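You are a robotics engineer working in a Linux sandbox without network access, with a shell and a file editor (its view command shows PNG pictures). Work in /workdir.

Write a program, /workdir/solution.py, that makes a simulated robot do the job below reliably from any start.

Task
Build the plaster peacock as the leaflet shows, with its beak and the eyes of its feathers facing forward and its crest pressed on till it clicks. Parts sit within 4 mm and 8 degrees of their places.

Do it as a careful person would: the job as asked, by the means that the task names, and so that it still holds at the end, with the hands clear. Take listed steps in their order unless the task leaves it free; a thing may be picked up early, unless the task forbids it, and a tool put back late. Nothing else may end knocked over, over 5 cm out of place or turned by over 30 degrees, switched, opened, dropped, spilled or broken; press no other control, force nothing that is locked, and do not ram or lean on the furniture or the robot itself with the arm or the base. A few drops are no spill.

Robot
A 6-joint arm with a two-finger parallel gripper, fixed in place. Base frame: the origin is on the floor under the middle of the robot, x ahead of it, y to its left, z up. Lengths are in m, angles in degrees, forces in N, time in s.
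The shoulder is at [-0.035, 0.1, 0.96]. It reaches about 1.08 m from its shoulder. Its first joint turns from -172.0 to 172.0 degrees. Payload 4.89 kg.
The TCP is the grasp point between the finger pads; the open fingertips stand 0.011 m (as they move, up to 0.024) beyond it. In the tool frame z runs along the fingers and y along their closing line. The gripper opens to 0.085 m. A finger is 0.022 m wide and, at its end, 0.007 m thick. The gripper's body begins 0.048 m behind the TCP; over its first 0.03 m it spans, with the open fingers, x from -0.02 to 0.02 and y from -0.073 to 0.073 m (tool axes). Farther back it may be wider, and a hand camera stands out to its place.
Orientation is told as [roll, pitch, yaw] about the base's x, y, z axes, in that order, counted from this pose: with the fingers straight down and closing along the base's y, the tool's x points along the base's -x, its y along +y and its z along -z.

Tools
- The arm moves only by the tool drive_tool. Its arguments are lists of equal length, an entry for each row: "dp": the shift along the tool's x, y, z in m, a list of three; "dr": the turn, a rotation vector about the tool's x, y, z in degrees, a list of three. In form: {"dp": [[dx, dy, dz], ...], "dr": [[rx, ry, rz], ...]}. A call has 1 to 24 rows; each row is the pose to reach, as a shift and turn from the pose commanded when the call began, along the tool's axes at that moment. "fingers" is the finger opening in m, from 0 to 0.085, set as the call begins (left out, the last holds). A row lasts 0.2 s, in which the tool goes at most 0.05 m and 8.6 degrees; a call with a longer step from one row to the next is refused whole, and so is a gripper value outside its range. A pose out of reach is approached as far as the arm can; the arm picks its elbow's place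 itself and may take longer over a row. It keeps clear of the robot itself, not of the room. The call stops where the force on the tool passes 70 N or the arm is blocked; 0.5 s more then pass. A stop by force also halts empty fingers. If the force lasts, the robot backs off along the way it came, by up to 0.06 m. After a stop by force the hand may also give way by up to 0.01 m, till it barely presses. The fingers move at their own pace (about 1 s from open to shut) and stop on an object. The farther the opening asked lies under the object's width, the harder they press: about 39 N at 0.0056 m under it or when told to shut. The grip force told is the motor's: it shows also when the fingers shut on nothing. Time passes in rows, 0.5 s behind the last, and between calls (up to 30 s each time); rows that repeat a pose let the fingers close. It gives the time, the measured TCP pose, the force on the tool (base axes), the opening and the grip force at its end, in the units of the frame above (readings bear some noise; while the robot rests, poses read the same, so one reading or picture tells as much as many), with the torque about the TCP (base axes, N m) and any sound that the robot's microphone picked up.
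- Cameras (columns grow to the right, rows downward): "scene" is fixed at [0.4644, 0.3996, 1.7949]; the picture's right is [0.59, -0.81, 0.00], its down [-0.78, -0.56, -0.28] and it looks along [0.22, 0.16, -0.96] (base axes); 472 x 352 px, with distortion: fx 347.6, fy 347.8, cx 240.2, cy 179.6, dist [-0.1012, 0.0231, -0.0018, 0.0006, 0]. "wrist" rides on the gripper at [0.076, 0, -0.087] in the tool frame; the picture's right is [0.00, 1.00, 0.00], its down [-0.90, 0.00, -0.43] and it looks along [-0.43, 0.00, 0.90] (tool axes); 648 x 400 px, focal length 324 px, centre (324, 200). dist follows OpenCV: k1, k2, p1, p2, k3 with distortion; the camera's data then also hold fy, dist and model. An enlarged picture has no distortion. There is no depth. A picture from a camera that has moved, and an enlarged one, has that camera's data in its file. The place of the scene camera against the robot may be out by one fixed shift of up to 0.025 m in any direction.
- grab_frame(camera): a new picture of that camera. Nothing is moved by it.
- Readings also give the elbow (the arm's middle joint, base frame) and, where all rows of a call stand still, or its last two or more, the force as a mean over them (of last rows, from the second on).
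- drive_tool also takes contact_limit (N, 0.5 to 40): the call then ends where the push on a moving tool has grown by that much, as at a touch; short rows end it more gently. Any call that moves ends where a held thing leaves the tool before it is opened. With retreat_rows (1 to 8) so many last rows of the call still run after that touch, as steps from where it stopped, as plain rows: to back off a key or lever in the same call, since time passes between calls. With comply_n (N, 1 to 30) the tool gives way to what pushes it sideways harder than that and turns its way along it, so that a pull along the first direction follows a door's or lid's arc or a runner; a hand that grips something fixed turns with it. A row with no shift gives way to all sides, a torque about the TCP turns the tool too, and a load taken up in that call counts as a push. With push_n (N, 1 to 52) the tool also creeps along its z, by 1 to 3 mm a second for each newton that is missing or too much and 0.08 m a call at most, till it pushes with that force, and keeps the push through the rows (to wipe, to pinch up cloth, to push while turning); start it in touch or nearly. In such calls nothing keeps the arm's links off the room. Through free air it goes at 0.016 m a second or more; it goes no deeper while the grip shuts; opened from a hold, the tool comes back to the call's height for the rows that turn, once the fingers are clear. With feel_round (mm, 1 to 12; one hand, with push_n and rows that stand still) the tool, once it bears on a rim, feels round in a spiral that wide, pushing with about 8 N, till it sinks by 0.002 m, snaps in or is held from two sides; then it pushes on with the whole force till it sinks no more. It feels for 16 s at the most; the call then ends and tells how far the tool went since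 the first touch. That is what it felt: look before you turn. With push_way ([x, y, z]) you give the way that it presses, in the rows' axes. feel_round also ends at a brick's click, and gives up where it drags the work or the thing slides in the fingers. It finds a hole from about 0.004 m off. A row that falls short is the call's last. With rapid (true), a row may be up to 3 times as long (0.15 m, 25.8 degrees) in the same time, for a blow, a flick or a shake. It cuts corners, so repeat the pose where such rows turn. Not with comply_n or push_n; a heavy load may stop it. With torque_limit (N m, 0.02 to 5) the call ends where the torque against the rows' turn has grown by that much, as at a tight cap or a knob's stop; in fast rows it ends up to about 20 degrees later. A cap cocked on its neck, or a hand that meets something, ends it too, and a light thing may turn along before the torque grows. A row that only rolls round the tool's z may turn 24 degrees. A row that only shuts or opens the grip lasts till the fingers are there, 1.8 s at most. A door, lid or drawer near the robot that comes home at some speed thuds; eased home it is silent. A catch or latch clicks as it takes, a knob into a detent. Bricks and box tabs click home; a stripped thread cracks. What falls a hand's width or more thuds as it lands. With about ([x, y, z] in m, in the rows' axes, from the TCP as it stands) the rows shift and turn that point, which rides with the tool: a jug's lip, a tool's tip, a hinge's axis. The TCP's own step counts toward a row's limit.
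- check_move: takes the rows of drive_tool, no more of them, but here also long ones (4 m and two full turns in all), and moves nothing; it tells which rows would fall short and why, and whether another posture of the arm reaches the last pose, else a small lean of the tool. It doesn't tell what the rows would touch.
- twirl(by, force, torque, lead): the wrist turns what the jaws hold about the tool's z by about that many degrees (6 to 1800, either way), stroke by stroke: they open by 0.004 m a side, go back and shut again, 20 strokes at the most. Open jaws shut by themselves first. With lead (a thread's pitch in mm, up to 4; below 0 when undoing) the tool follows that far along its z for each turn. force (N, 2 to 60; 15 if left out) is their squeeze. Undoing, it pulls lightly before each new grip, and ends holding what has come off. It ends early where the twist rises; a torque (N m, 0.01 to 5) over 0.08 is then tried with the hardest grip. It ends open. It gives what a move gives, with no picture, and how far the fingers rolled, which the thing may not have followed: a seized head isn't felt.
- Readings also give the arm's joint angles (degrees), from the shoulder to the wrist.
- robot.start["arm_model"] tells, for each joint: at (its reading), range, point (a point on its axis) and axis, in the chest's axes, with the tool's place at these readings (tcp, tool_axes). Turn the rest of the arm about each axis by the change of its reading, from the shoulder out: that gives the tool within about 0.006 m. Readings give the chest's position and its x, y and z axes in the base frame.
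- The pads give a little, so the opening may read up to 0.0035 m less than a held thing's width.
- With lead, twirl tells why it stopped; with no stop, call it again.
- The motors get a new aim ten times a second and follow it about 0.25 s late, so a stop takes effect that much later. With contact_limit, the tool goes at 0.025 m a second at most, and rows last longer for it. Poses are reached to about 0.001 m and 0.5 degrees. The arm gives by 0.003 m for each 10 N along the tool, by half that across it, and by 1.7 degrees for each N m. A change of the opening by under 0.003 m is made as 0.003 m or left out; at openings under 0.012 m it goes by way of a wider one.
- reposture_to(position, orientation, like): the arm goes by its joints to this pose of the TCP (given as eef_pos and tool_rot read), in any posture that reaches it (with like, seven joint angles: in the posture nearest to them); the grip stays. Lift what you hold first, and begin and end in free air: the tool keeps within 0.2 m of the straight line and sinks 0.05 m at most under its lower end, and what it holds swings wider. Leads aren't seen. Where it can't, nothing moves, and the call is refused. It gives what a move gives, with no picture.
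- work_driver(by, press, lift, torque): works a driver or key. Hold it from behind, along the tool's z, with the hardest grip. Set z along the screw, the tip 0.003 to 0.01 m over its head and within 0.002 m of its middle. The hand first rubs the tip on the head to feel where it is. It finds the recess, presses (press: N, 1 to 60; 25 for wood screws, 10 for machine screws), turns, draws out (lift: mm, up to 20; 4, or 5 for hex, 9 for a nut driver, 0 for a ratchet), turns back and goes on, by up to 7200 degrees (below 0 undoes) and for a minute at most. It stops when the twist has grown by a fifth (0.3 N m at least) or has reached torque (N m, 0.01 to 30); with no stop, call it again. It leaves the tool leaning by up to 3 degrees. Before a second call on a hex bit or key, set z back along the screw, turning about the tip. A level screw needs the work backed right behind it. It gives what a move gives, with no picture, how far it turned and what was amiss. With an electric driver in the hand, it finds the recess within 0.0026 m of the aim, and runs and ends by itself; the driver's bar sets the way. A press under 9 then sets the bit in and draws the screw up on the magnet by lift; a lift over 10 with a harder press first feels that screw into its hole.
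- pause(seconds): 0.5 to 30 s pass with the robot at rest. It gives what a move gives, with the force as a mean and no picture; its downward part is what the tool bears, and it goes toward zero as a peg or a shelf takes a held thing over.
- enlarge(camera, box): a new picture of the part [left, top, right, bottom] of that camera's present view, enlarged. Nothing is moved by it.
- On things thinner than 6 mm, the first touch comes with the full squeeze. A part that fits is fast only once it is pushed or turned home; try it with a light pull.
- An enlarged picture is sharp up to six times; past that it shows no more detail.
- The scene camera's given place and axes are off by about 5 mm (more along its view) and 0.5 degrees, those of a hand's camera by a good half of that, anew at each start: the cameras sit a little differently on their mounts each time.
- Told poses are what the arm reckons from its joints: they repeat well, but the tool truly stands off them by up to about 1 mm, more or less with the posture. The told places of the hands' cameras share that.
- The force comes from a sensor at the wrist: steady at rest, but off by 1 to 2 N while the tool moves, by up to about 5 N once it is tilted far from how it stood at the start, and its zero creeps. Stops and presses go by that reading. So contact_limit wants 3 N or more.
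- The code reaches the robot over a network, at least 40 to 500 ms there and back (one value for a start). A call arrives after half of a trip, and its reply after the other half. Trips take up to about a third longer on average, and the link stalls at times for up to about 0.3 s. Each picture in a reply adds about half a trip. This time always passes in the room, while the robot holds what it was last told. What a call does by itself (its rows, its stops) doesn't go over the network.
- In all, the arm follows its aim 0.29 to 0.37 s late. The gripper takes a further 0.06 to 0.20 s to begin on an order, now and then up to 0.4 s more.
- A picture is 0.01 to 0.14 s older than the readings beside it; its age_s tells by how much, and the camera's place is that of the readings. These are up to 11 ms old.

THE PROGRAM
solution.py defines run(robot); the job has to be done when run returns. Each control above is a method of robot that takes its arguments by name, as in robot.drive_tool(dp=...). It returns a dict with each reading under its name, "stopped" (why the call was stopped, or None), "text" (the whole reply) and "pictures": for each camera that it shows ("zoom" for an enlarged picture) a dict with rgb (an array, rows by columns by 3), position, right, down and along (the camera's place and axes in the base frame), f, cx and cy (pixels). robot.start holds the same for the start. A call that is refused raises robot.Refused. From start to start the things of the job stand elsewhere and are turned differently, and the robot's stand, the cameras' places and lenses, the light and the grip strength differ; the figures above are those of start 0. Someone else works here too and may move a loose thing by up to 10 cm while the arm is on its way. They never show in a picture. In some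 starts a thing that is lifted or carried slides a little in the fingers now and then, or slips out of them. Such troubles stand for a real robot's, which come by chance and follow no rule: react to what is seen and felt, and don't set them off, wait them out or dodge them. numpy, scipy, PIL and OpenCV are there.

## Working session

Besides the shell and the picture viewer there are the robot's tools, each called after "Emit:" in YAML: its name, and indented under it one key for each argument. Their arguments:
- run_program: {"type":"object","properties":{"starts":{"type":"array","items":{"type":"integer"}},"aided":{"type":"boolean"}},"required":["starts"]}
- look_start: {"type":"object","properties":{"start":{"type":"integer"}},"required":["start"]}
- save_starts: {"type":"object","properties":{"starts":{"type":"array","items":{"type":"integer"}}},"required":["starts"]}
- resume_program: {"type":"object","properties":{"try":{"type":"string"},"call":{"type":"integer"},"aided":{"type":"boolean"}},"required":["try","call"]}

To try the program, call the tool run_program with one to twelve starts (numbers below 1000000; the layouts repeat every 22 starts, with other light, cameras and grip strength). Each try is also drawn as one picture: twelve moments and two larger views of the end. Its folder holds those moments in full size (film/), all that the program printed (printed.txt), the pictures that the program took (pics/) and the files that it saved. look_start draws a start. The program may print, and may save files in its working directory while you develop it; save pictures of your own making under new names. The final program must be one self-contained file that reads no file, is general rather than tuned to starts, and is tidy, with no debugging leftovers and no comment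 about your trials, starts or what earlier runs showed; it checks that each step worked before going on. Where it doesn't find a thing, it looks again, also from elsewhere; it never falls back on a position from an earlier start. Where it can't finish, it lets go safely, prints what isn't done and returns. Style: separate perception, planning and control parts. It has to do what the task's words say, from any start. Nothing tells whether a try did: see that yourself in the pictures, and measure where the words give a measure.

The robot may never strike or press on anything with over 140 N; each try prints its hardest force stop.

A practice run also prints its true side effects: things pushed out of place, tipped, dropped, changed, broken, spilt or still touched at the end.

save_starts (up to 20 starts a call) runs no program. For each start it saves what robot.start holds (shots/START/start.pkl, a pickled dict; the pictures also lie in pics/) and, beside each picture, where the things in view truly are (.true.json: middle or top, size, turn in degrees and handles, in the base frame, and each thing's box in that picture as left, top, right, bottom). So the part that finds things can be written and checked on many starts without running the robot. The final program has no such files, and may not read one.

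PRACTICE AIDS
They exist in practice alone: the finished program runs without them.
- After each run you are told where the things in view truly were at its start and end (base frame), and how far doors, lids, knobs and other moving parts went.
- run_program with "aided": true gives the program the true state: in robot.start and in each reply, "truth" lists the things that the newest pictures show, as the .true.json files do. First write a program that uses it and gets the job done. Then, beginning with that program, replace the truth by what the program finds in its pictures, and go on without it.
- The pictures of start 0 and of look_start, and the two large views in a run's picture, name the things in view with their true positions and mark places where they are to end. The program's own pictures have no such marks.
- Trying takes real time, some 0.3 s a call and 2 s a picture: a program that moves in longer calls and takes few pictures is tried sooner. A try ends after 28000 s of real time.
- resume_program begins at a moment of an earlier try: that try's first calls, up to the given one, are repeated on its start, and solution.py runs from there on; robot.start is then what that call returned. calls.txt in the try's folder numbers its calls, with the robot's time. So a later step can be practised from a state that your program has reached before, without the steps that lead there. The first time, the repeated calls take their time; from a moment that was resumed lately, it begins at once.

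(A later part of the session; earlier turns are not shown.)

```bash
cd /workdir; ls; wc -l src/*.py dev/*.py; cat src/a_geometry.py
```

```text
data
dev
m0.png
m1.png
mont.py
pics
runs
s_body.png
s_crest.png
s_feather.png
s_neck.png
s_plinth.png
shots
solution.py
src
start0
   166 src/a_geometry.py
   226 src/b_kit.py
   221 src/c1_fit.py
    74 src/c2_world.py
   210 src/c3_find.py
   175 src/d1_motion.py
   318 src/d2_grips.py
    64 src/e_control.py
    34 src/f_rig.py
    76 src/g_scout.py
    32 dev/colors.py
    23 dev/debug.py
    51 dev/dims.py
    16 dev/draw.py
    27 dev/exp1.py
    47 dev/exp2.py
    14 dev/exp3.py
    48 dev/exp4.py
     7 dev/exp5.py
    56 dev/exp_common.py
    15 dev/k.py
    51 dev/lib0.py
     5 dev/load.py
    66 dev/meas1.py
    17 dev/meas2.py
    24 dev/meas3.py
    21 dev/meas4.py
     3 dev/mk.py
    58 dev/model.py
    38 dev/refine.py
     5 dev/show.py
     8 dev/showlog.py
    27 dev/slab.py
     6 dev/sub.py
    11 dev/t1.py
    10 dev/t2.py
    15 dev/t3.py
     6 dev/t4.py
     6 dev/t5.py
    18 dev/t6.py
    27 dev/t7.py
    18 dev/truthworld.py
     8 dev/viz.py
  2348 total
"""Builds the plaster peacock: feathers from the outside in, then body, neck and crest.

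Lengths are in metres and angles in degrees; a pose is a 4 x 4 matrix.
Parts of the program: geometry, the kit, perception, planning, control, the job.
"""
import functools
import itertools
import math
from collections import namedtuple

import cv2
import numpy as np
from scipy.optimize import least_squares
from scipy.sparse import coo_matrix
from scipy.sparse.csgraph import dijkstra
from scipy.spatial import ConvexHull, cKDTree
from scipy.spatial.transform import Rotation

MM = 0.001
UP = np.array([0.0, 0.0, 1.0])


class Trouble(Exception):
    """A step did not work; the job may try it again."""


class NoWay(Trouble):
    """The planner found no way to a pose; nothing has moved."""


# ============================================================================
# Geometry
# ============================================================================

def rigid(rotation=None, position=(0, 0, 0)):
    pose = np.eye(4)
    if rotation is not None:
        pose[:3, :3] = rotation
    pose[:3, 3] = position
    return pose


def shift(x=0.0, y=0.0, z=0.0):
    return rigid(position=(x, y, z))


def turn(axis, degrees):
    """A turn about the axis 'x', 'y' or 'z'."""
    i, j = {"x": (1, 2), "y": (2, 0), "z": (0, 1)}[axis]
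    c, s = math.cos(math.radians(degrees)), math.sin(math.radians(degrees))
    pose = np.eye(4)
    pose[i, i], pose[i, j], pose[j, i], pose[j, j] = c, -s, s, c
    return pose


def standing(x, y, z, yaw):
    return shift(x, y, z) @ turn("z", yaw)


def twist(step):
    """The pose of a shift step[:3] and a rotation vector step[3:]."""
    return rigid(cv2.Rodrigues(np.radians(np.array(step[3:], float)))[0], step[:3])


def untwist(pose):
    return np.r_[pose[:3, 3], Rotation.from_matrix(pose[:3, :3]).as_rotvec(degrees=True)]


def inverse(pose):
    return rigid(pose[:3, :3].T, -pose[:3, :3].T @ pose[:3, 3])


def moved(pose, points):
    return np.asarray(points) @ pose[:3, :3].T + pose[:3, 3]


def unit(vectors):
    return vectors / np.linalg.norm(vectors, axis=-1, keepdims=True)


def gap(a, b):
    """Distance and angle between two poses."""
    step = untwist(inverse(a) @ b)
    return np.linalg.norm(step[:3]), np.linalg.norm(step[3:])


def between(a, b, share):
    return a @ twist(untwist(inverse(a) @ b) * share)


def heading(vector):
    return np.degrees(np.arctan2(vector[1], vector[0]))


def lean(vector):
    """Angle of a unit vector from straight up."""
    return np.degrees(np.arccos(np.clip(vector[2], -1, 1)))


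def onto(a, b):
    """The shortest turn that takes the direction a to the direction b."""
    return rigid(Rotation.align_vectors([b], [a])[0].as_matrix())


def thinned(points, spacing):
    return points[np.sort(np.unique(np.floor(points / spacing), axis=0, return_index=True)[1])]


def box_corners(low, high):
    return np.array(list(itertools.product(*zip(low, high))), float)


def ring(rx, ry, z, y=0.0, count=24, power=2.0):
    """Points of a level ellipse (or a squarer oval) about the z axis."""
    a = np.linspace(0, 2 * np.pi, count, endpoint=False)
    c, s = np.cos(a), np.sin(a)
    scale = (abs(c) ** power + abs(s) ** power) ** (-1 / power)
    return np.c_[rx * c * scale, y + ry * s * scale, np.full(count, z)]


def ovoid(radii, centre, low, high, count=32):
    """Points of an ellipsoid that is cut off flat at two heights."""
    ends = np.arcsin(np.clip((np.array([low, high]) - centre[2]) / radii[2], -0.995, 0.995))
    return np.vstack([ring(radii[0] * np.cos(a), radii[1] * np.cos(a), radii[2] * np.sin(a), count=count)
                      for a in np.linspace(*ends, count // 2 - 2)]) + centre


def slab(outline, front, back):
    """An outline in x and z, drawn out along y."""
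    return np.array([(x, y, z) for x, z in np.asarray(outline)[:, :2] for y in (front, back)])


class Piece:
    """A convex solid of one paint, given by points in millimetres.

    `traced` says that its outline is looked for in pictures, and `slack` how rough that outline is.
    """

    def __init__(self, paint, points, traced=True, slack=0.0):
        hull = ConvexHull(np.asarray(points) * MM)
        self.paint, self.traced, self.slack = paint, traced, slack
        self.points, self.triangles = hull.points[hull.vertices], hull.points[hull.simplices]
        self.planes = hull.equations[np.unique(hull.equations.round(7), axis=0, return_index=True)[1]]
        self.centre = (self.points.min(0) + self.points.max(0)) / 2
        self.radius = np.linalg.norm(self.points - self.centre, axis=1).max()

    def surface(self, spacing):
        """Points that lie at most about `spacing` apart all over the solid."""
        a, b, c = self.triangles.transpose(1, 0, 2)
        areas = np.linalg.norm(np.cross(b - a, c - a), axis=1) / 2
        count, chance = int(8 * areas.sum() / spacing ** 2) + 1, np.random.default_rng(0)
        picks = self.triangles[chance.choice(len(areas), count, p=areas / areas.sum())]
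        return (picks * chance.dirichlet((1, 1, 1), count)[:, :, None]).sum(1)

    def ray_depths(self, origin, rays):
        """How far each unit ray runs till it enters the solid; infinite where it misses."""
        depths = np.full(len(rays), np.inf)
        to_centre = self.centre - origin
        near = np.flatnonzero(to_centre @ to_centre - (rays @ to_centre) ** 2 < self.radius ** 2)
        if len(near):
            rate = rays[near] @ self.planes[:, :3].T
            at = -(self.planes[:, :3] @ origin + self.planes[:, 3]) / np.where(rate == 0, 1e-12, rate)
            enters = np.where(rate < 0, at, -np.inf).max(1)
            leaves = np.where(rate >= 0, at, np.inf).min(1)
            depths[near] = np.where((enters < leaves) & (enters > 0), enters, np.inf)
        return depths
```

```bash
cd /workdir; cat src/b_kit.py
```

```text
# ============================================================================
# The kit and the hand: shapes in millimetres, the front toward -y and z up
# ============================================================================

# Where the pads can close on a thing: the middle, the closing line, the spots (tool x
# and z) where the middle may lie on the pads, and how much worse it is than the best way.
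Pinch = namedtuple("Pinch", "middle line spots cost")


class Kind:
    """The shape of a thing, the paint that it is known by, and the ways to pinch it.

    `foot` is its height over the table when it stands; `pegged` says that it ends in a peg.
    """

    def __init__(self, name, paint, pieces, pinches=(), spacing=3 * MM, foot=0.0, pegged=False, turned=False):
        self.name, self.paint, self.pieces, self.pinches = name, paint, pieces, pinches
        self.spacing, self.foot, self.pegged, self.turned = spacing, foot, pegged, turned
        self.points = np.vstack([piece.points for piece in pieces])
        self.corners = box_corners(self.points.min(0), self.points.max(0))
        self.centre = self.corners.mean(0)
        self.radius = np.linalg.norm(self.points - self.centre, axis=1).max()

    def skin(self):
        surfaces = [piece.surface(self.spacing) for piece in self.pieces]
        return thinned(np.vstack([self.points] + surfaces), self.spacing)

    def painted_centre(self):
        return np.vstack([piece.surface(self.spacing) for piece in self.pieces if piece.paint == self.paint]).mean(0)

    def painted_area(self):
        """The area that its paint covers in a picture, as a mean over all sides."""
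        return ConvexHull(np.vstack([piece.points for piece in self.pieces if piece.paint == self.paint])).area / 4

    def rests(self):
        """The poses in which it can rest on a table at height zero, upright first."""
        facets, weight = ConvexHull(self.points).equations, self.painted_centre
        heights = -(facets[:, :3] @ weight + facets[:, 3])
        downs = [-UP]
        for index in np.argsort(heights)[:(heights < 1.3 * heights.min()).sum()]:
            down = facets[index, :3]
            overhang = (facets[:, :3] @ (weight + heights[index] * down) + facets[:, 3]).max()
            known = any(abs(down[2] - other[2]) < 0.3 if self.turned else down @ other > 0.7 for other in downs)
            if overhang < 0.01 * MM and not known:
                downs.append(down)
        return [shift(z=self.foot)] + [self.laid(onto(down, -UP), 0.0) for down in downs[1:]]

    def laid(self, pose, level):
        """The pose raised or lowered till the thing touches a table."""
        return shift(z=level - moved(pose, self.points)[:, 2].min()) @ pose

    def spun(self, pose):
        """The poses that look the same as this one."""
        return [pose @ turn("z", angle) for angle in range(0, 360, 15)] if self.turned else [pose]


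class Thing:
    """Something on the table or in the hand; `seat` tells where it is plugged in, if it is."""

    def __init__(self, kind, pose):
        self.kind, self.pose, self.seat = kind, pose, None

    @property
    def middle(self):
        return moved(self.pose, self.kind.centre)

    def __str__(self):
        return f"{self.kind.paint} feather" if self.kind.name == "feather" else self.kind.name


FAN = shift(0, 42 * MM, 34 * MM)
FAN_RADIUS, SOCKET_STEP = 62, 20
SOCKET_DEPTH, BLOCK_DEPTH = 24 * MM, 20 * MM
BLOCK_SOCKETS = [shift(x * MM, 0, 10 * MM) for x in (-90, -30, 30, 90)]


def make_plinth():
    def arc(radius, low, high, count):
        angles = np.radians(np.linspace(low, high, count))
        return np.c_[radius * np.cos(angles), 34 + radius * np.sin(angles)]

    foot = np.r_[arc(FAN_RADIUS, 0, 22.5, 7), [(FAN_RADIUS, 23)]]
    pieces = [Piece("teal", np.r_[slab(arc(FAN_RADIUS, 22.5, 157.5, 37), 32, 52),
                                  slab(arc(FAN_RADIUS - 1, 22.5, 157.5, 37), 31, 53)]),
              Piece("teal", slab(np.r_[foot, foot * (-1, 1)], 31, 53), traced=False),
              Piece("white", np.vstack([ring(rx, ry, z, count=48, power=3) for rx, ry, z in
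                                        ((105, 78, 0), (105.2, 78.2, 13), (100.2, 73, 23))]), slack=1.7 * MM),
              Piece("white", box_corners((-5, -23, 23), (5, -1, 33)), traced=False)]
    mouth = slab([(-4.3, FAN_RADIUS - 0.11), (0, FAN_RADIUS + 0.05), (4.3, FAN_RADIUS - 0.11)], -4.3, 4.3)
    for k in range(-3, 4):
        pieces.append(Piece("dark", moved(shift(0, 42, 34) @ turn("y", k * SOCKET_STEP), mouth)))
    for x, z in arc(54, 10, 170, 17):
        pieces.append(Piece("gold", slab(ring(2.75, 2.75, 0, z, 12) + (x, 0, 0), 30.6, 30.7)))
    pinches = [Pinch((0, 42, 80), (0, 1, 0), [(0, 0)], 0), Pinch((0, -12, 29), (1, 0, 0), [(0, 21), (6, 21.5)], 1)]
    return Kind("plinth", "teal", pieces, pinches, 5 * MM)


def make_feather(paint):
    half = [(4.5, 30), (17.5, 74), (19.1, 82), (20.4, 90), (20.15, 98), (17.7, 108), (11.7, 116), (3.6, 120)]
    rim = [(side * x, z) for x, z in half for side in (-1, 1)]
    face = [(side * (x - 0.8), z - 0.8 * (z > 100)) for x, z in half for side in (-1, 1)]
    pieces = [Piece(paint, np.r_[slab(rim, -3.2, 3.2), slab(face, -4, 4)]),
              Piece(paint, box_corners((-4, -4, 0), (4, 4, 30)))]
    for shade, rx, rz, z, y in (("white", 14.5, 18, 94.7, -4.4), ("teal", 11.4, 14.4, 93.6, -4.5),
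                                ("dark", 6.3, 7.7, 92.6, -4.65)):
        pieces.append(Piece(shade, slab(ring(rx, rz, 0, z), y - 0.02, y)))
    pinches = [Pinch((0, 0, 94), (0, 1, 0), [(0, 0), (0, 12)], 0),
               Pinch((0, 0, 93), (1, 0, 0), [(0, 20), (9.3, 20.3), (-9.3, 20.3)], 2)]
    return Kind("feather", paint, pieces, pinches, foot=10 * MM, pegged=True)


def make_body():
    pieces = [Piece("blue", ovoid((24.7, 36.7, 27.35), (0, 0, 20.2), 0, 43)),
              Piece("dark", box_corners((-5.37, -16.37, 43), (5.37, -5.63, 43.03))),
              Piece("dark", box_corners((-5.4, -11.4, -0.03), (5.4, 11.4, 0)))]
    for side, (x, y, z, ry, rz) in itertools.product((-1, 1), (
            (19.5, -0.4, 32.4, 19.3, 5.75), (21.8, 3.4, 26.3, 18.4, 5.5), (22.1, 7.8, 19.9, 16.4, 5))):
        pieces.append(Piece("green", ovoid((3.4, ry, rz), (side * x, y, z), 0, 43, 16), traced=False))
    pinches = [Pinch((0, 0, 22), (turn("z", yaw) @ turn("y", roll))[:3, 0], [(0, 10)], np.hypot(yaw, roll) / 15)
               for yaw in (0, -15, 15) for roll in (0, -15, 15)]
    return Kind("body", "blue", pieces, pinches + [Pinch((0, 0, 21), (0, 1, 0), [(0, 6)], 3)])


def make_neck():
    rings = [ring(r, r, z, y, 16) for z, r, y in ((17.6, 9.25, 0), (26, 10.6, -0.2), (36, 9.55, -3.1),
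                                                  (46, 8.05, -3), (56, 7.1, -0.45), (68, 6.75, 2.3))]
    pieces = [Piece("blue", np.r_[lower, upper]) for lower, upper in zip(rings, rings[1:])]
    pieces += [Piece("blue", ovoid((8.85, 11.35, 9.5), (0, -0.95, 74.2), 0, 81.2, 24)),
               Piece("white", box_corners((-4.9, -4.9, 0), (4.9, 4.9, 17.6))),
               Piece("white", np.vstack([ring(r, r, z, count=12) for r, z in ((3, 81.2), (3, 87.5), (2, 88.5))])),
               Piece("yellow", np.r_[slab(ring(3.75, 3.75, 0, 73.3, 12), -11, -11),
                                     slab(ring(0.5, 0.5, 0, 70.8, 6), -22.5, -22.5)])]
    pinches = [Pinch((0, -1, 74), (1, 0, 0), [(0, 4), (0, 14)], 0)]
    pinches += [Pinch((0, -1, 29), turn("z", roll)[:3, 0], [(0, 16), (5, 18), (-5, 18)], 1)
                for roll in range(0, 180, 15)]
    return Kind("neck", "blue", pieces, pinches, pegged=True)


def make_crest():
    pieces = [Piece("gold", np.r_[ring(6.9, 6.9, 0), ring(6.9, 6.9, 7.7)]),
              Piece("gold", np.r_[ring(6.9, 6.9, 7.7), ring(8.95, 8.95, 16), ring(7.1, 7.1, 19)]),
              Piece("dark", np.r_[ring(3.2, 3.2, -0.03, count=12), ring(3.2, 3.2, 0, count=12)])]
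    pinches = [Pinch((0, 0, 14), (1, 0, 0), [(0, 13), (0, 17), (7, 20), (-7, 20)], 0)]
    return Kind("crest", "gold", pieces, pinches, turned=True)


def make_block():
    pieces = [Piece("wood", box_corners((-120, -35, 29.9), (120, 35, 30))),
              Piece("side", box_corners((-120, -35, 0), (120, 35, 29.9)), traced=False)]
    for x in (socket[0, 3] / MM for socket in BLOCK_SOCKETS):
        pieces.append(Piece("dark", box_corners((x - 4.5, -4.5, 30), (x + 4.5, 4.5, 30.03))))
    return Kind("block", "wood", pieces, spacing=6 * MM)


def make_leaflet():
    board = [(x, y + thickness, z) for x in (-210, 210) for y, z in ((0, 0), (135, 265)) for thickness in (0, 3)]
    stand = box_corners((-210, 3, 0), (210, 193, 3))
    pieces = [Piece("white", board, slack=2 * MM), Piece("white", stand, traced=False)]
    return Kind("leaflet", "white", pieces, spacing=10 * MM)


PLINTH, BODY, NECK, CREST = make_plinth(), make_body(), make_neck(), make_crest()
BLOCK, LEAFLET = make_block(), make_leaflet()
GREEN, YELLOW, PINK, PURPLE = (make_feather(paint) for paint in ("green", "yellow", "pink", "purple"))


def fan_socket(number):
    return FAN @ turn("y", number * SOCKET_STEP) @ shift(z=FAN_RADIUS * MM - SOCKET_DEPTH)


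# A step of the leaflet: what goes on what, where, and how far it slides in.
Step = namedtuple("Step", "kind host places depth")
STEPS = [Step(GREEN, PLINTH, [fan_socket(-3), fan_socket(3)], SOCKET_DEPTH),
         Step(YELLOW, PLINTH, [fan_socket(-2), fan_socket(2)], SOCKET_DEPTH),
         Step(PINK, PLINTH, [fan_socket(-1), fan_socket(1)], SOCKET_DEPTH),
         Step(PURPLE, PLINTH, [fan_socket(0)], SOCKET_DEPTH),
         Step(BODY, PLINTH, [shift(0, -12 * MM, 23 * MM)], 10 * MM),
         Step(NECK, BODY, [shift(0, -11 * MM, 25.4 * MM)], 17.6 * MM),
         Step(CREST, NECK, [shift(z=81.2 * MM)], 7.3 * MM)]


class Seat:
    """A place on a host where a part is plugged in along its own z."""

    def __init__(self, host, place, depth):
        self.host, self.place, self.depth = host, place, depth

    @property
    def pose(self):
        return self.host.pose @ self.place


WIDEST = 85 * MM
CAMERA = rigid((turn("y", -25.52) @ turn("z", 90))[:3, :3], (76 * MM, 0, -87 * MM))


def fingertip(opening):
    """How far the fingertips stand beyond the TCP."""
    return 24 * MM - 0.93 * (57 * MM - math.sqrt((57 * MM) ** 2 - (opening / 2 - 5 * MM) ** 2))


@functools.lru_cache(maxsize=None)
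def hand_boxes(opening):
    """The low and high corners of boxes round the hand in the tool frame, the two pads first."""
    half, tip = opening / 2 / MM, fingertip(opening) / MM
    fingers = [((-11, half, tip - 38), (11, half + 8, tip)),
               ((-14, half + 4, tip - 46), (14, half + 16, tip - 22)),
               ((-20, half + 2, tip - 72), (20, min(half + 35, 75), tip - 42))]
    boxes = [box for (x0, y0, z0), (x1, y1, z1) in fingers
             for box in (((x0, y0, z0), (x1, y1, z1)), ((x0, -y1, z0), (x1, -y0, z1)))]
    boxes += [((-20, -73, -82), (20, 73, -47)), ((-38, -46, -142), (38, 46, -64)), ((-65, -25, -136), (-37, 25, -84)),
              ((57, -23, -111), (106, 23, -64)), ((30, -23, -126), (70, 23, -90)), ((-47, -47, -200), (47, 47, -142))]
    return np.array(boxes).transpose(1, 0, 2) * MM


@functools.lru_cache(maxsize=None)
def hand_kind(opening):
    """The parts of the hand that its camera can see."""
    low, high = hand_boxes(opening)[:, :8] / MM
    return Kind("hand", "hand", [Piece("hand", box_corners(a, b)) for a, b in zip(low, high)])
```

```bash
cd /workdir; cat src/c1_fit.py src/c2_world.py
```

```text
# ============================================================================
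# Perception: pictures, paints, and fitting a model's edges to a picture
# ============================================================================

# Hue, its tolerance and the least saturation of the coloured paints.
HUES = {"blue": (222, 22, 0.33), "green": (127, 26, 0.33), "teal": (177, 24, 0.28), "pink": (336, 20, 0.3),
        "purple": (274, 24, 0.28), "yellow": (47, 16, 0.64), "gold": (44, 24, 0.6)}


def ramp(value, middle, width):
    return np.clip((value - middle) / width + 0.5, 0, 1)


def likeness(paint, hsv):
    """How much colours look like a paint: 0 to 1, or a relative brightness for the plain paints."""
    hue, saturation, value = hsv[..., 0], hsv[..., 1], hsv[..., 2]
    if paint == "dark":
        return -np.log(value + 0.06)
    if paint == "wood":
        return 2.5 * np.log(value + 0.06)
    if paint == "white":
        return ramp(-saturation, -0.27, 0.3) * ramp(value, 0.22, 0.1)
    middle, tolerance, least = HUES[paint]
    like = ramp(-abs((hue - middle + 180) % 360 - 180), -tolerance, 10) * ramp(saturation, least, 0.14)
    if paint in ("gold", "yellow"):
        glint = ramp(value, 0.9, 0.08) * ramp(-abs(hue - 58), -15, 6) * ramp(saturation, 0.1, 0.1)
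        like = np.maximum(like, glint)
    return like


def shows_paint(paint, hsv):
    return likeness(paint, hsv) > (1.2 if paint == "dark" else 0.5)


def told_camera(data):
    axes = np.array([data["right"], data["down"], data["along"]]).T
    return rigid(Rotation.from_matrix(axes).as_matrix(), data["position"])


class Picture:
    """An undistorted picture with its camera; columns and rows count from the picture's corner."""

    def __init__(self, data, told, correction=np.eye(4), hand=None):
        self.told, self.camera = told, told @ correction
        self.f, self.centre = data["f"], np.array([data["cx"], data["cy"]])
        self.rgb = cv2.GaussianBlur(np.asarray(data["rgb"], np.float32) / 255, (0, 0), 0.7)
        self.size = np.array(self.rgb.shape[1::-1])
        self.hand = [hand] if hand else []

    def project(self, points, camera=None):
        local = moved(inverse(self.camera if camera is None else camera), points)
        return self.centre + self.f * local[..., :2] / np.maximum(local[..., 2:], 0.01)

    def rays(self, pixels):
        flat = (pixels - self.centre) / self.f
        return unit(np.concatenate([flat, np.ones(flat.shape[:-1] + (1,))], -1)) @ self.camera[:3, :3].T

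    def on_level(self, pixels, height):
        """Where the pixels' rays meet a level plane."""
        rays = self.rays(pixels)
        return self.camera[:3, 3] + rays * (height - self.camera[2, 3]) / np.minimum(rays[..., 2:], -1e-3)

    def shows(self, pixels, border=0):
        return ((pixels >= border) & (pixels < self.size - border)).all(-1)

    def pixels_per_metre(self, point):
        return self.f / np.linalg.norm(point - self.camera[:3, 3])

    def colours(self, pixels):
        at = (pixels - 0.5).astype(np.float32)
        return cv2.remap(self.rgb, at[..., 0], at[..., 1], cv2.INTER_LINEAR, borderMode=cv2.BORDER_REPLICATE)

    def mask(self, paint):
        return shows_paint(paint, cv2.cvtColor(self.rgb, cv2.COLOR_RGB2HSV))

    def first_hits(self, pixels, things):
        """For each pixel the depth, the thing and the paint that it should show."""
        rays = self.rays(pixels)
        depths = np.full(len(rays), np.inf)
        owners, paints = np.full(len(rays), None), np.full(len(rays), "", "U8")
        for thing in things:
            back = inverse(thing.pose)
            origin, local = moved(back, self.camera[:3, 3]), rays @ back[:3, :3].T
            for piece in thing.kind.pieces:
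                here = piece.ray_depths(origin, local)
                nearer = here < depths
                depths[nearer], owners[nearer], paints[nearer] = here[nearer], thing, piece.paint
        return depths, owners, paints


class Edges:
    """The edges that a thing should show in a picture, and where they are found within `reach` metres."""

    def __init__(self, thing, picture, others, reach):
        self.picture = picture
        self.scale = picture.pixels_per_metre(thing.middle)
        self._predict(thing, others)
        self.found, self.seen = self.pixels.copy(), np.zeros(len(self.pixels), bool)
        if len(self.pixels):
            self._search(np.maximum(reach * self.scale + self.slacks, 2.5))

    def _predict(self, thing, others):
        picture, rows = self.picture, []
        spacing = max(3.0, thing.kind.radius * self.scale / 28)
        for piece in thing.kind.pieces:
            if not piece.traced:
                continue
            flat = picture.project(moved(thing.pose, piece.points))
            order = cv2.convexHull(flat.astype(np.float32), returnPoints=False).ravel()
            a, b = order, np.roll(order, -1)
            lengths = np.linalg.norm(flat[b] - flat[a], axis=1) + 1e-9
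            ends = np.cumsum(lengths)
            count = int(np.clip(ends[-1] / spacing, 4, 400))
            along = (np.arange(count) + 0.5) * ends[-1] / count
            side = np.searchsorted(ends, along)
            share = 1 - (ends[side] - along)[:, None] / lengths[side, None]
            tangents = (flat[b] - flat[a])[side] / lengths[side, None]
            rows.append((piece.points[a[side]] * (1 - share) + piece.points[b[side]] * share,
                         tangents[:, ::-1] * [1, -1], np.full(count, piece.paint, "U8"), np.full(count, piece.slack)))
        points, normals, paints, slacks = (np.concatenate(column) for column in zip(*rows))
        world = moved(thing.pose, points)
        pixels = picture.project(world)
        own = np.linalg.norm(world - picture.camera[:3, 3], axis=1)
        probes = np.concatenate([pixels + normals * offset for offset in (-0.8, 0.8, 3.0)])
        things = [thing] + [other for other in others if other is not thing] + picture.hand
        depths, owners, met = (column.reshape(3, -1) for column in picture.first_hits(probes, things))
        covered = ((owners[1:] != thing) & (depths[1:] < own - 3 * MM)).any(0)
        keep = (picture.shows(pixels, 4) & (owners[0] == thing) & (met[0] == paints) & ~covered
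                & (depths[0] > own - 12 * MM) & (met[1] != paints) & (met[2] != paints))
        self.points, self.normals, self.paints = points[keep], normals[keep], paints[keep]
        self.pixels, self.slacks = pixels[keep], slacks[keep] * self.scale

    def _search(self, reaches):
        offsets = np.arange(-np.ceil(reaches.max()) - 3, np.ceil(reaches.max()) + 3.1, 0.5)
        line = self.pixels[:, None] + offsets[None, :, None] * self.normals[:, None]
        sideways = self.normals[:, None, ::-1] * [1, -1]
        profile = np.mean([self.picture.colours(line + k * sideways) for k in (-1, 0, 1)], axis=0)
        hsv = cv2.cvtColor(profile, cv2.COLOR_RGB2HSV)
        like = np.zeros(profile.shape[:2])
        for paint in set(self.paints):
            like[self.paints == paint] = likeness(paint, hsv[self.paints == paint])
        inner = offsets[3:-3]
        fall = like[:, :-6] - like[:, 6:]
        slope = np.linalg.norm(profile[:, 2:-4] - profile[:, 4:-2], axis=2)
        fall[abs(inner) > reaches[:, None] + 2] = 0
        score = np.clip(fall, 0, 1) * np.sqrt(slope) * np.exp(-0.5 * (inner / reaches[:, None]) ** 2)
        best = score.argmax(1)
        near = abs(inner - inner[best, None]) < 1.1
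        best = np.where(near, slope, 0).argmax(1)
        near = abs(inner - inner[best, None]) < 1.1
        weights = near * (slope + 1e-6) ** 2
        self.found = self.pixels + self.normals * ((weights @ inner) / weights.sum(1))[:, None]
        self.seen = np.where(near, fall, 0).max(1) > 0.35

    def misses(self, pose, camera=None):
        """By how many pixels the model at this pose misses each edge that was found."""
        flat = self.picture.project(moved(pose, self.points[self.seen]), camera)
        return ((flat - self.found[self.seen]) * self.normals[self.seen]).sum(1)

    def residuals(self, pose, camera, reach):
        noise = np.hypot(0.4, 0.1 * MM * self.scale) + 3 * self.slacks[self.seen]
        width = np.maximum(1.5 * noise, reach * self.scale / 3)
        misses = self.misses(pose, camera)
        softened = np.sign(misses) * width * np.sqrt(np.log1p((misses / width) ** 2))
        return softened / noise / np.sqrt(max(1.0, len(misses) / 40))

    def matched(self, pose):
        return (abs(self.misses(pose)) < np.hypot(1.0, 0.45 * MM * self.scale) + self.slacks[self.seen]).sum()


class Match(namedtuple("Match", "found expected")):
    """How many edge points were found where the model expects them."""

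    @property
    def share(self):
        return self.found / max(self.expected, 20)

    @property
    def evidence(self):
        return 2 * self.found - self.expected


def fit(thing, pictures, others, spread, reaches=(4 * MM, 2 * MM, 1 * MM, 0.6 * MM), pivot=None):
    """Moves the thing to where the pictures show it; tells how many of its edges agree with them.

    `spread` tells how far it may be off along and about the axes of the `pivot` frame.
    """
    start, spread, step = thing.pose, np.asarray(spread, float), np.zeros(6)
    pivot = start if pivot is None else pivot
    rest = inverse(pivot) @ start
    for reach in reaches:
        edges = [Edges(thing, picture, others, reach) for picture in pictures]

        def residuals(x):
            pose = pivot @ twist(x * spread) @ rest
            return np.concatenate([x] + [e.residuals(pose, None, reach) for e in edges])

        step = least_squares(residuals, step, max_nfev=12, xtol=1e-4, ftol=1e-4).x
        thing.pose = pivot @ twist(step * spread) @ rest
    return Match(sum(e.matched(thing.pose) for e in edges), sum(len(e.points) for e in edges))


def calibrate(plinth, pictures, others):
    """Finds the hand camera's error on its mount from pictures of the plinth; returns the correction."""
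    spread = np.array([20 * MM, 20 * MM, 10 * MM, 0.05, 0.05, 5, 3 * MM, 3 * MM, 4 * MM, 0.4, 0.4, 0.4])
    start, step = plinth.pose, np.zeros(12)
    for reach in np.array([6, 5, 3, 2, 1, 1]) * MM:
        edges = [Edges(plinth, picture, others, reach) for picture in pictures]

        def residuals(x):
            pose, correction = start @ twist((x * spread)[:6]), twist((x * spread)[6:])
            return np.concatenate([3 * x] + [e.residuals(pose, e.picture.told @ correction, max(reach, 2 * MM))
                                             for e in edges])

        step = least_squares(residuals, step, max_nfev=15).x
        plinth.pose, correction = start @ twist((step * spread)[:6]), twist((step * spread)[6:])
        for picture in pictures:
            picture.camera = picture.told @ correction
    return correction


# ============================================================================
# Perception: what is known of the table and the things on it
# ============================================================================

class Table:
    """Maps of the table's top: its outline, and where it is bare or bears known things."""

    CELL, REACH = 4 * MM, 1.4

    def __init__(self):
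        self.outline = self.usable = np.zeros((int(2 * self.REACH / self.CELL),) * 2, bool)

    def places(self):
        along = (np.arange(len(self.usable)) + 0.5) * self.CELL - self.REACH
        return np.stack(np.meshgrid(along, along, indexing="ij"), -1)

    def cells(self, points):
        index = np.clip(((points[..., :2] + self.REACH) / self.CELL).astype(int), 0, len(self.usable) - 1)
        return index[..., 0], index[..., 1]

    def look_up(self, layer, points):
        return layer[self.cells(points)]

    def room(self, things):
        """For each cell the distance to the table's edge or to the nearest of the things."""
        free = self.usable.astype(np.uint8)
        for thing in things:
            outline = np.column_stack(self.cells(moved(thing.pose, thing.kind.points))[::-1]).astype(np.int32)
            cv2.fillConvexPoly(free, cv2.convexHull(outline), 0)
        return cv2.distanceTransform(free, cv2.DIST_L2, cv2.DIST_MASK_PRECISE) * self.CELL


class World:
    """The things that have been found, the table, and the height of its top."""

    def __init__(self):
        self.things, self.table, self.level = [], Table(), None

    def all_of(self, kind):
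        return [thing for thing in self.things if thing.kind is kind]

    def one_of(self, kind):
        return next(iter(self.all_of(kind)), None)

    def without(self, *left_out):
        return [thing for thing in self.things if thing not in left_out]

    def riders(self, host):
        """The things that are plugged into a host, and those on them."""
        direct = [thing for thing in self.things if thing.seat and thing.seat.host is host]
        return direct + [rider for thing in direct for rider in self.riders(thing)]

    def put(self, thing, pose):
        """Gives a thing a new pose, and takes what is plugged into it along."""
        for rider in self.riders(thing):
            rider.pose = pose @ inverse(thing.pose) @ rider.pose
        thing.pose = pose

    def built_in(self, thing):
        return bool(thing.seat) and (thing.seat.host.kind is PLINTH or self.built_in(thing.seat.host))

    def vacant(self, pose, mover=None):
        return not any(thing.seat and np.linalg.norm(thing.pose[:3, 3] - pose[:3, 3]) < 8 * MM
                       for thing in self.without(mover))

    def open_seats(self, step):
        """The seats that a step has still to fill; None while its host is not in place."""
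        host = self.one_of(step.host)
        if host is None or not (host.kind is PLINTH or self.built_in(host)):
            return None
        return [Seat(host, place, step.depth) for place in step.places
                if not any(thing.seat and thing.seat.place is place for thing in self.things)]
```

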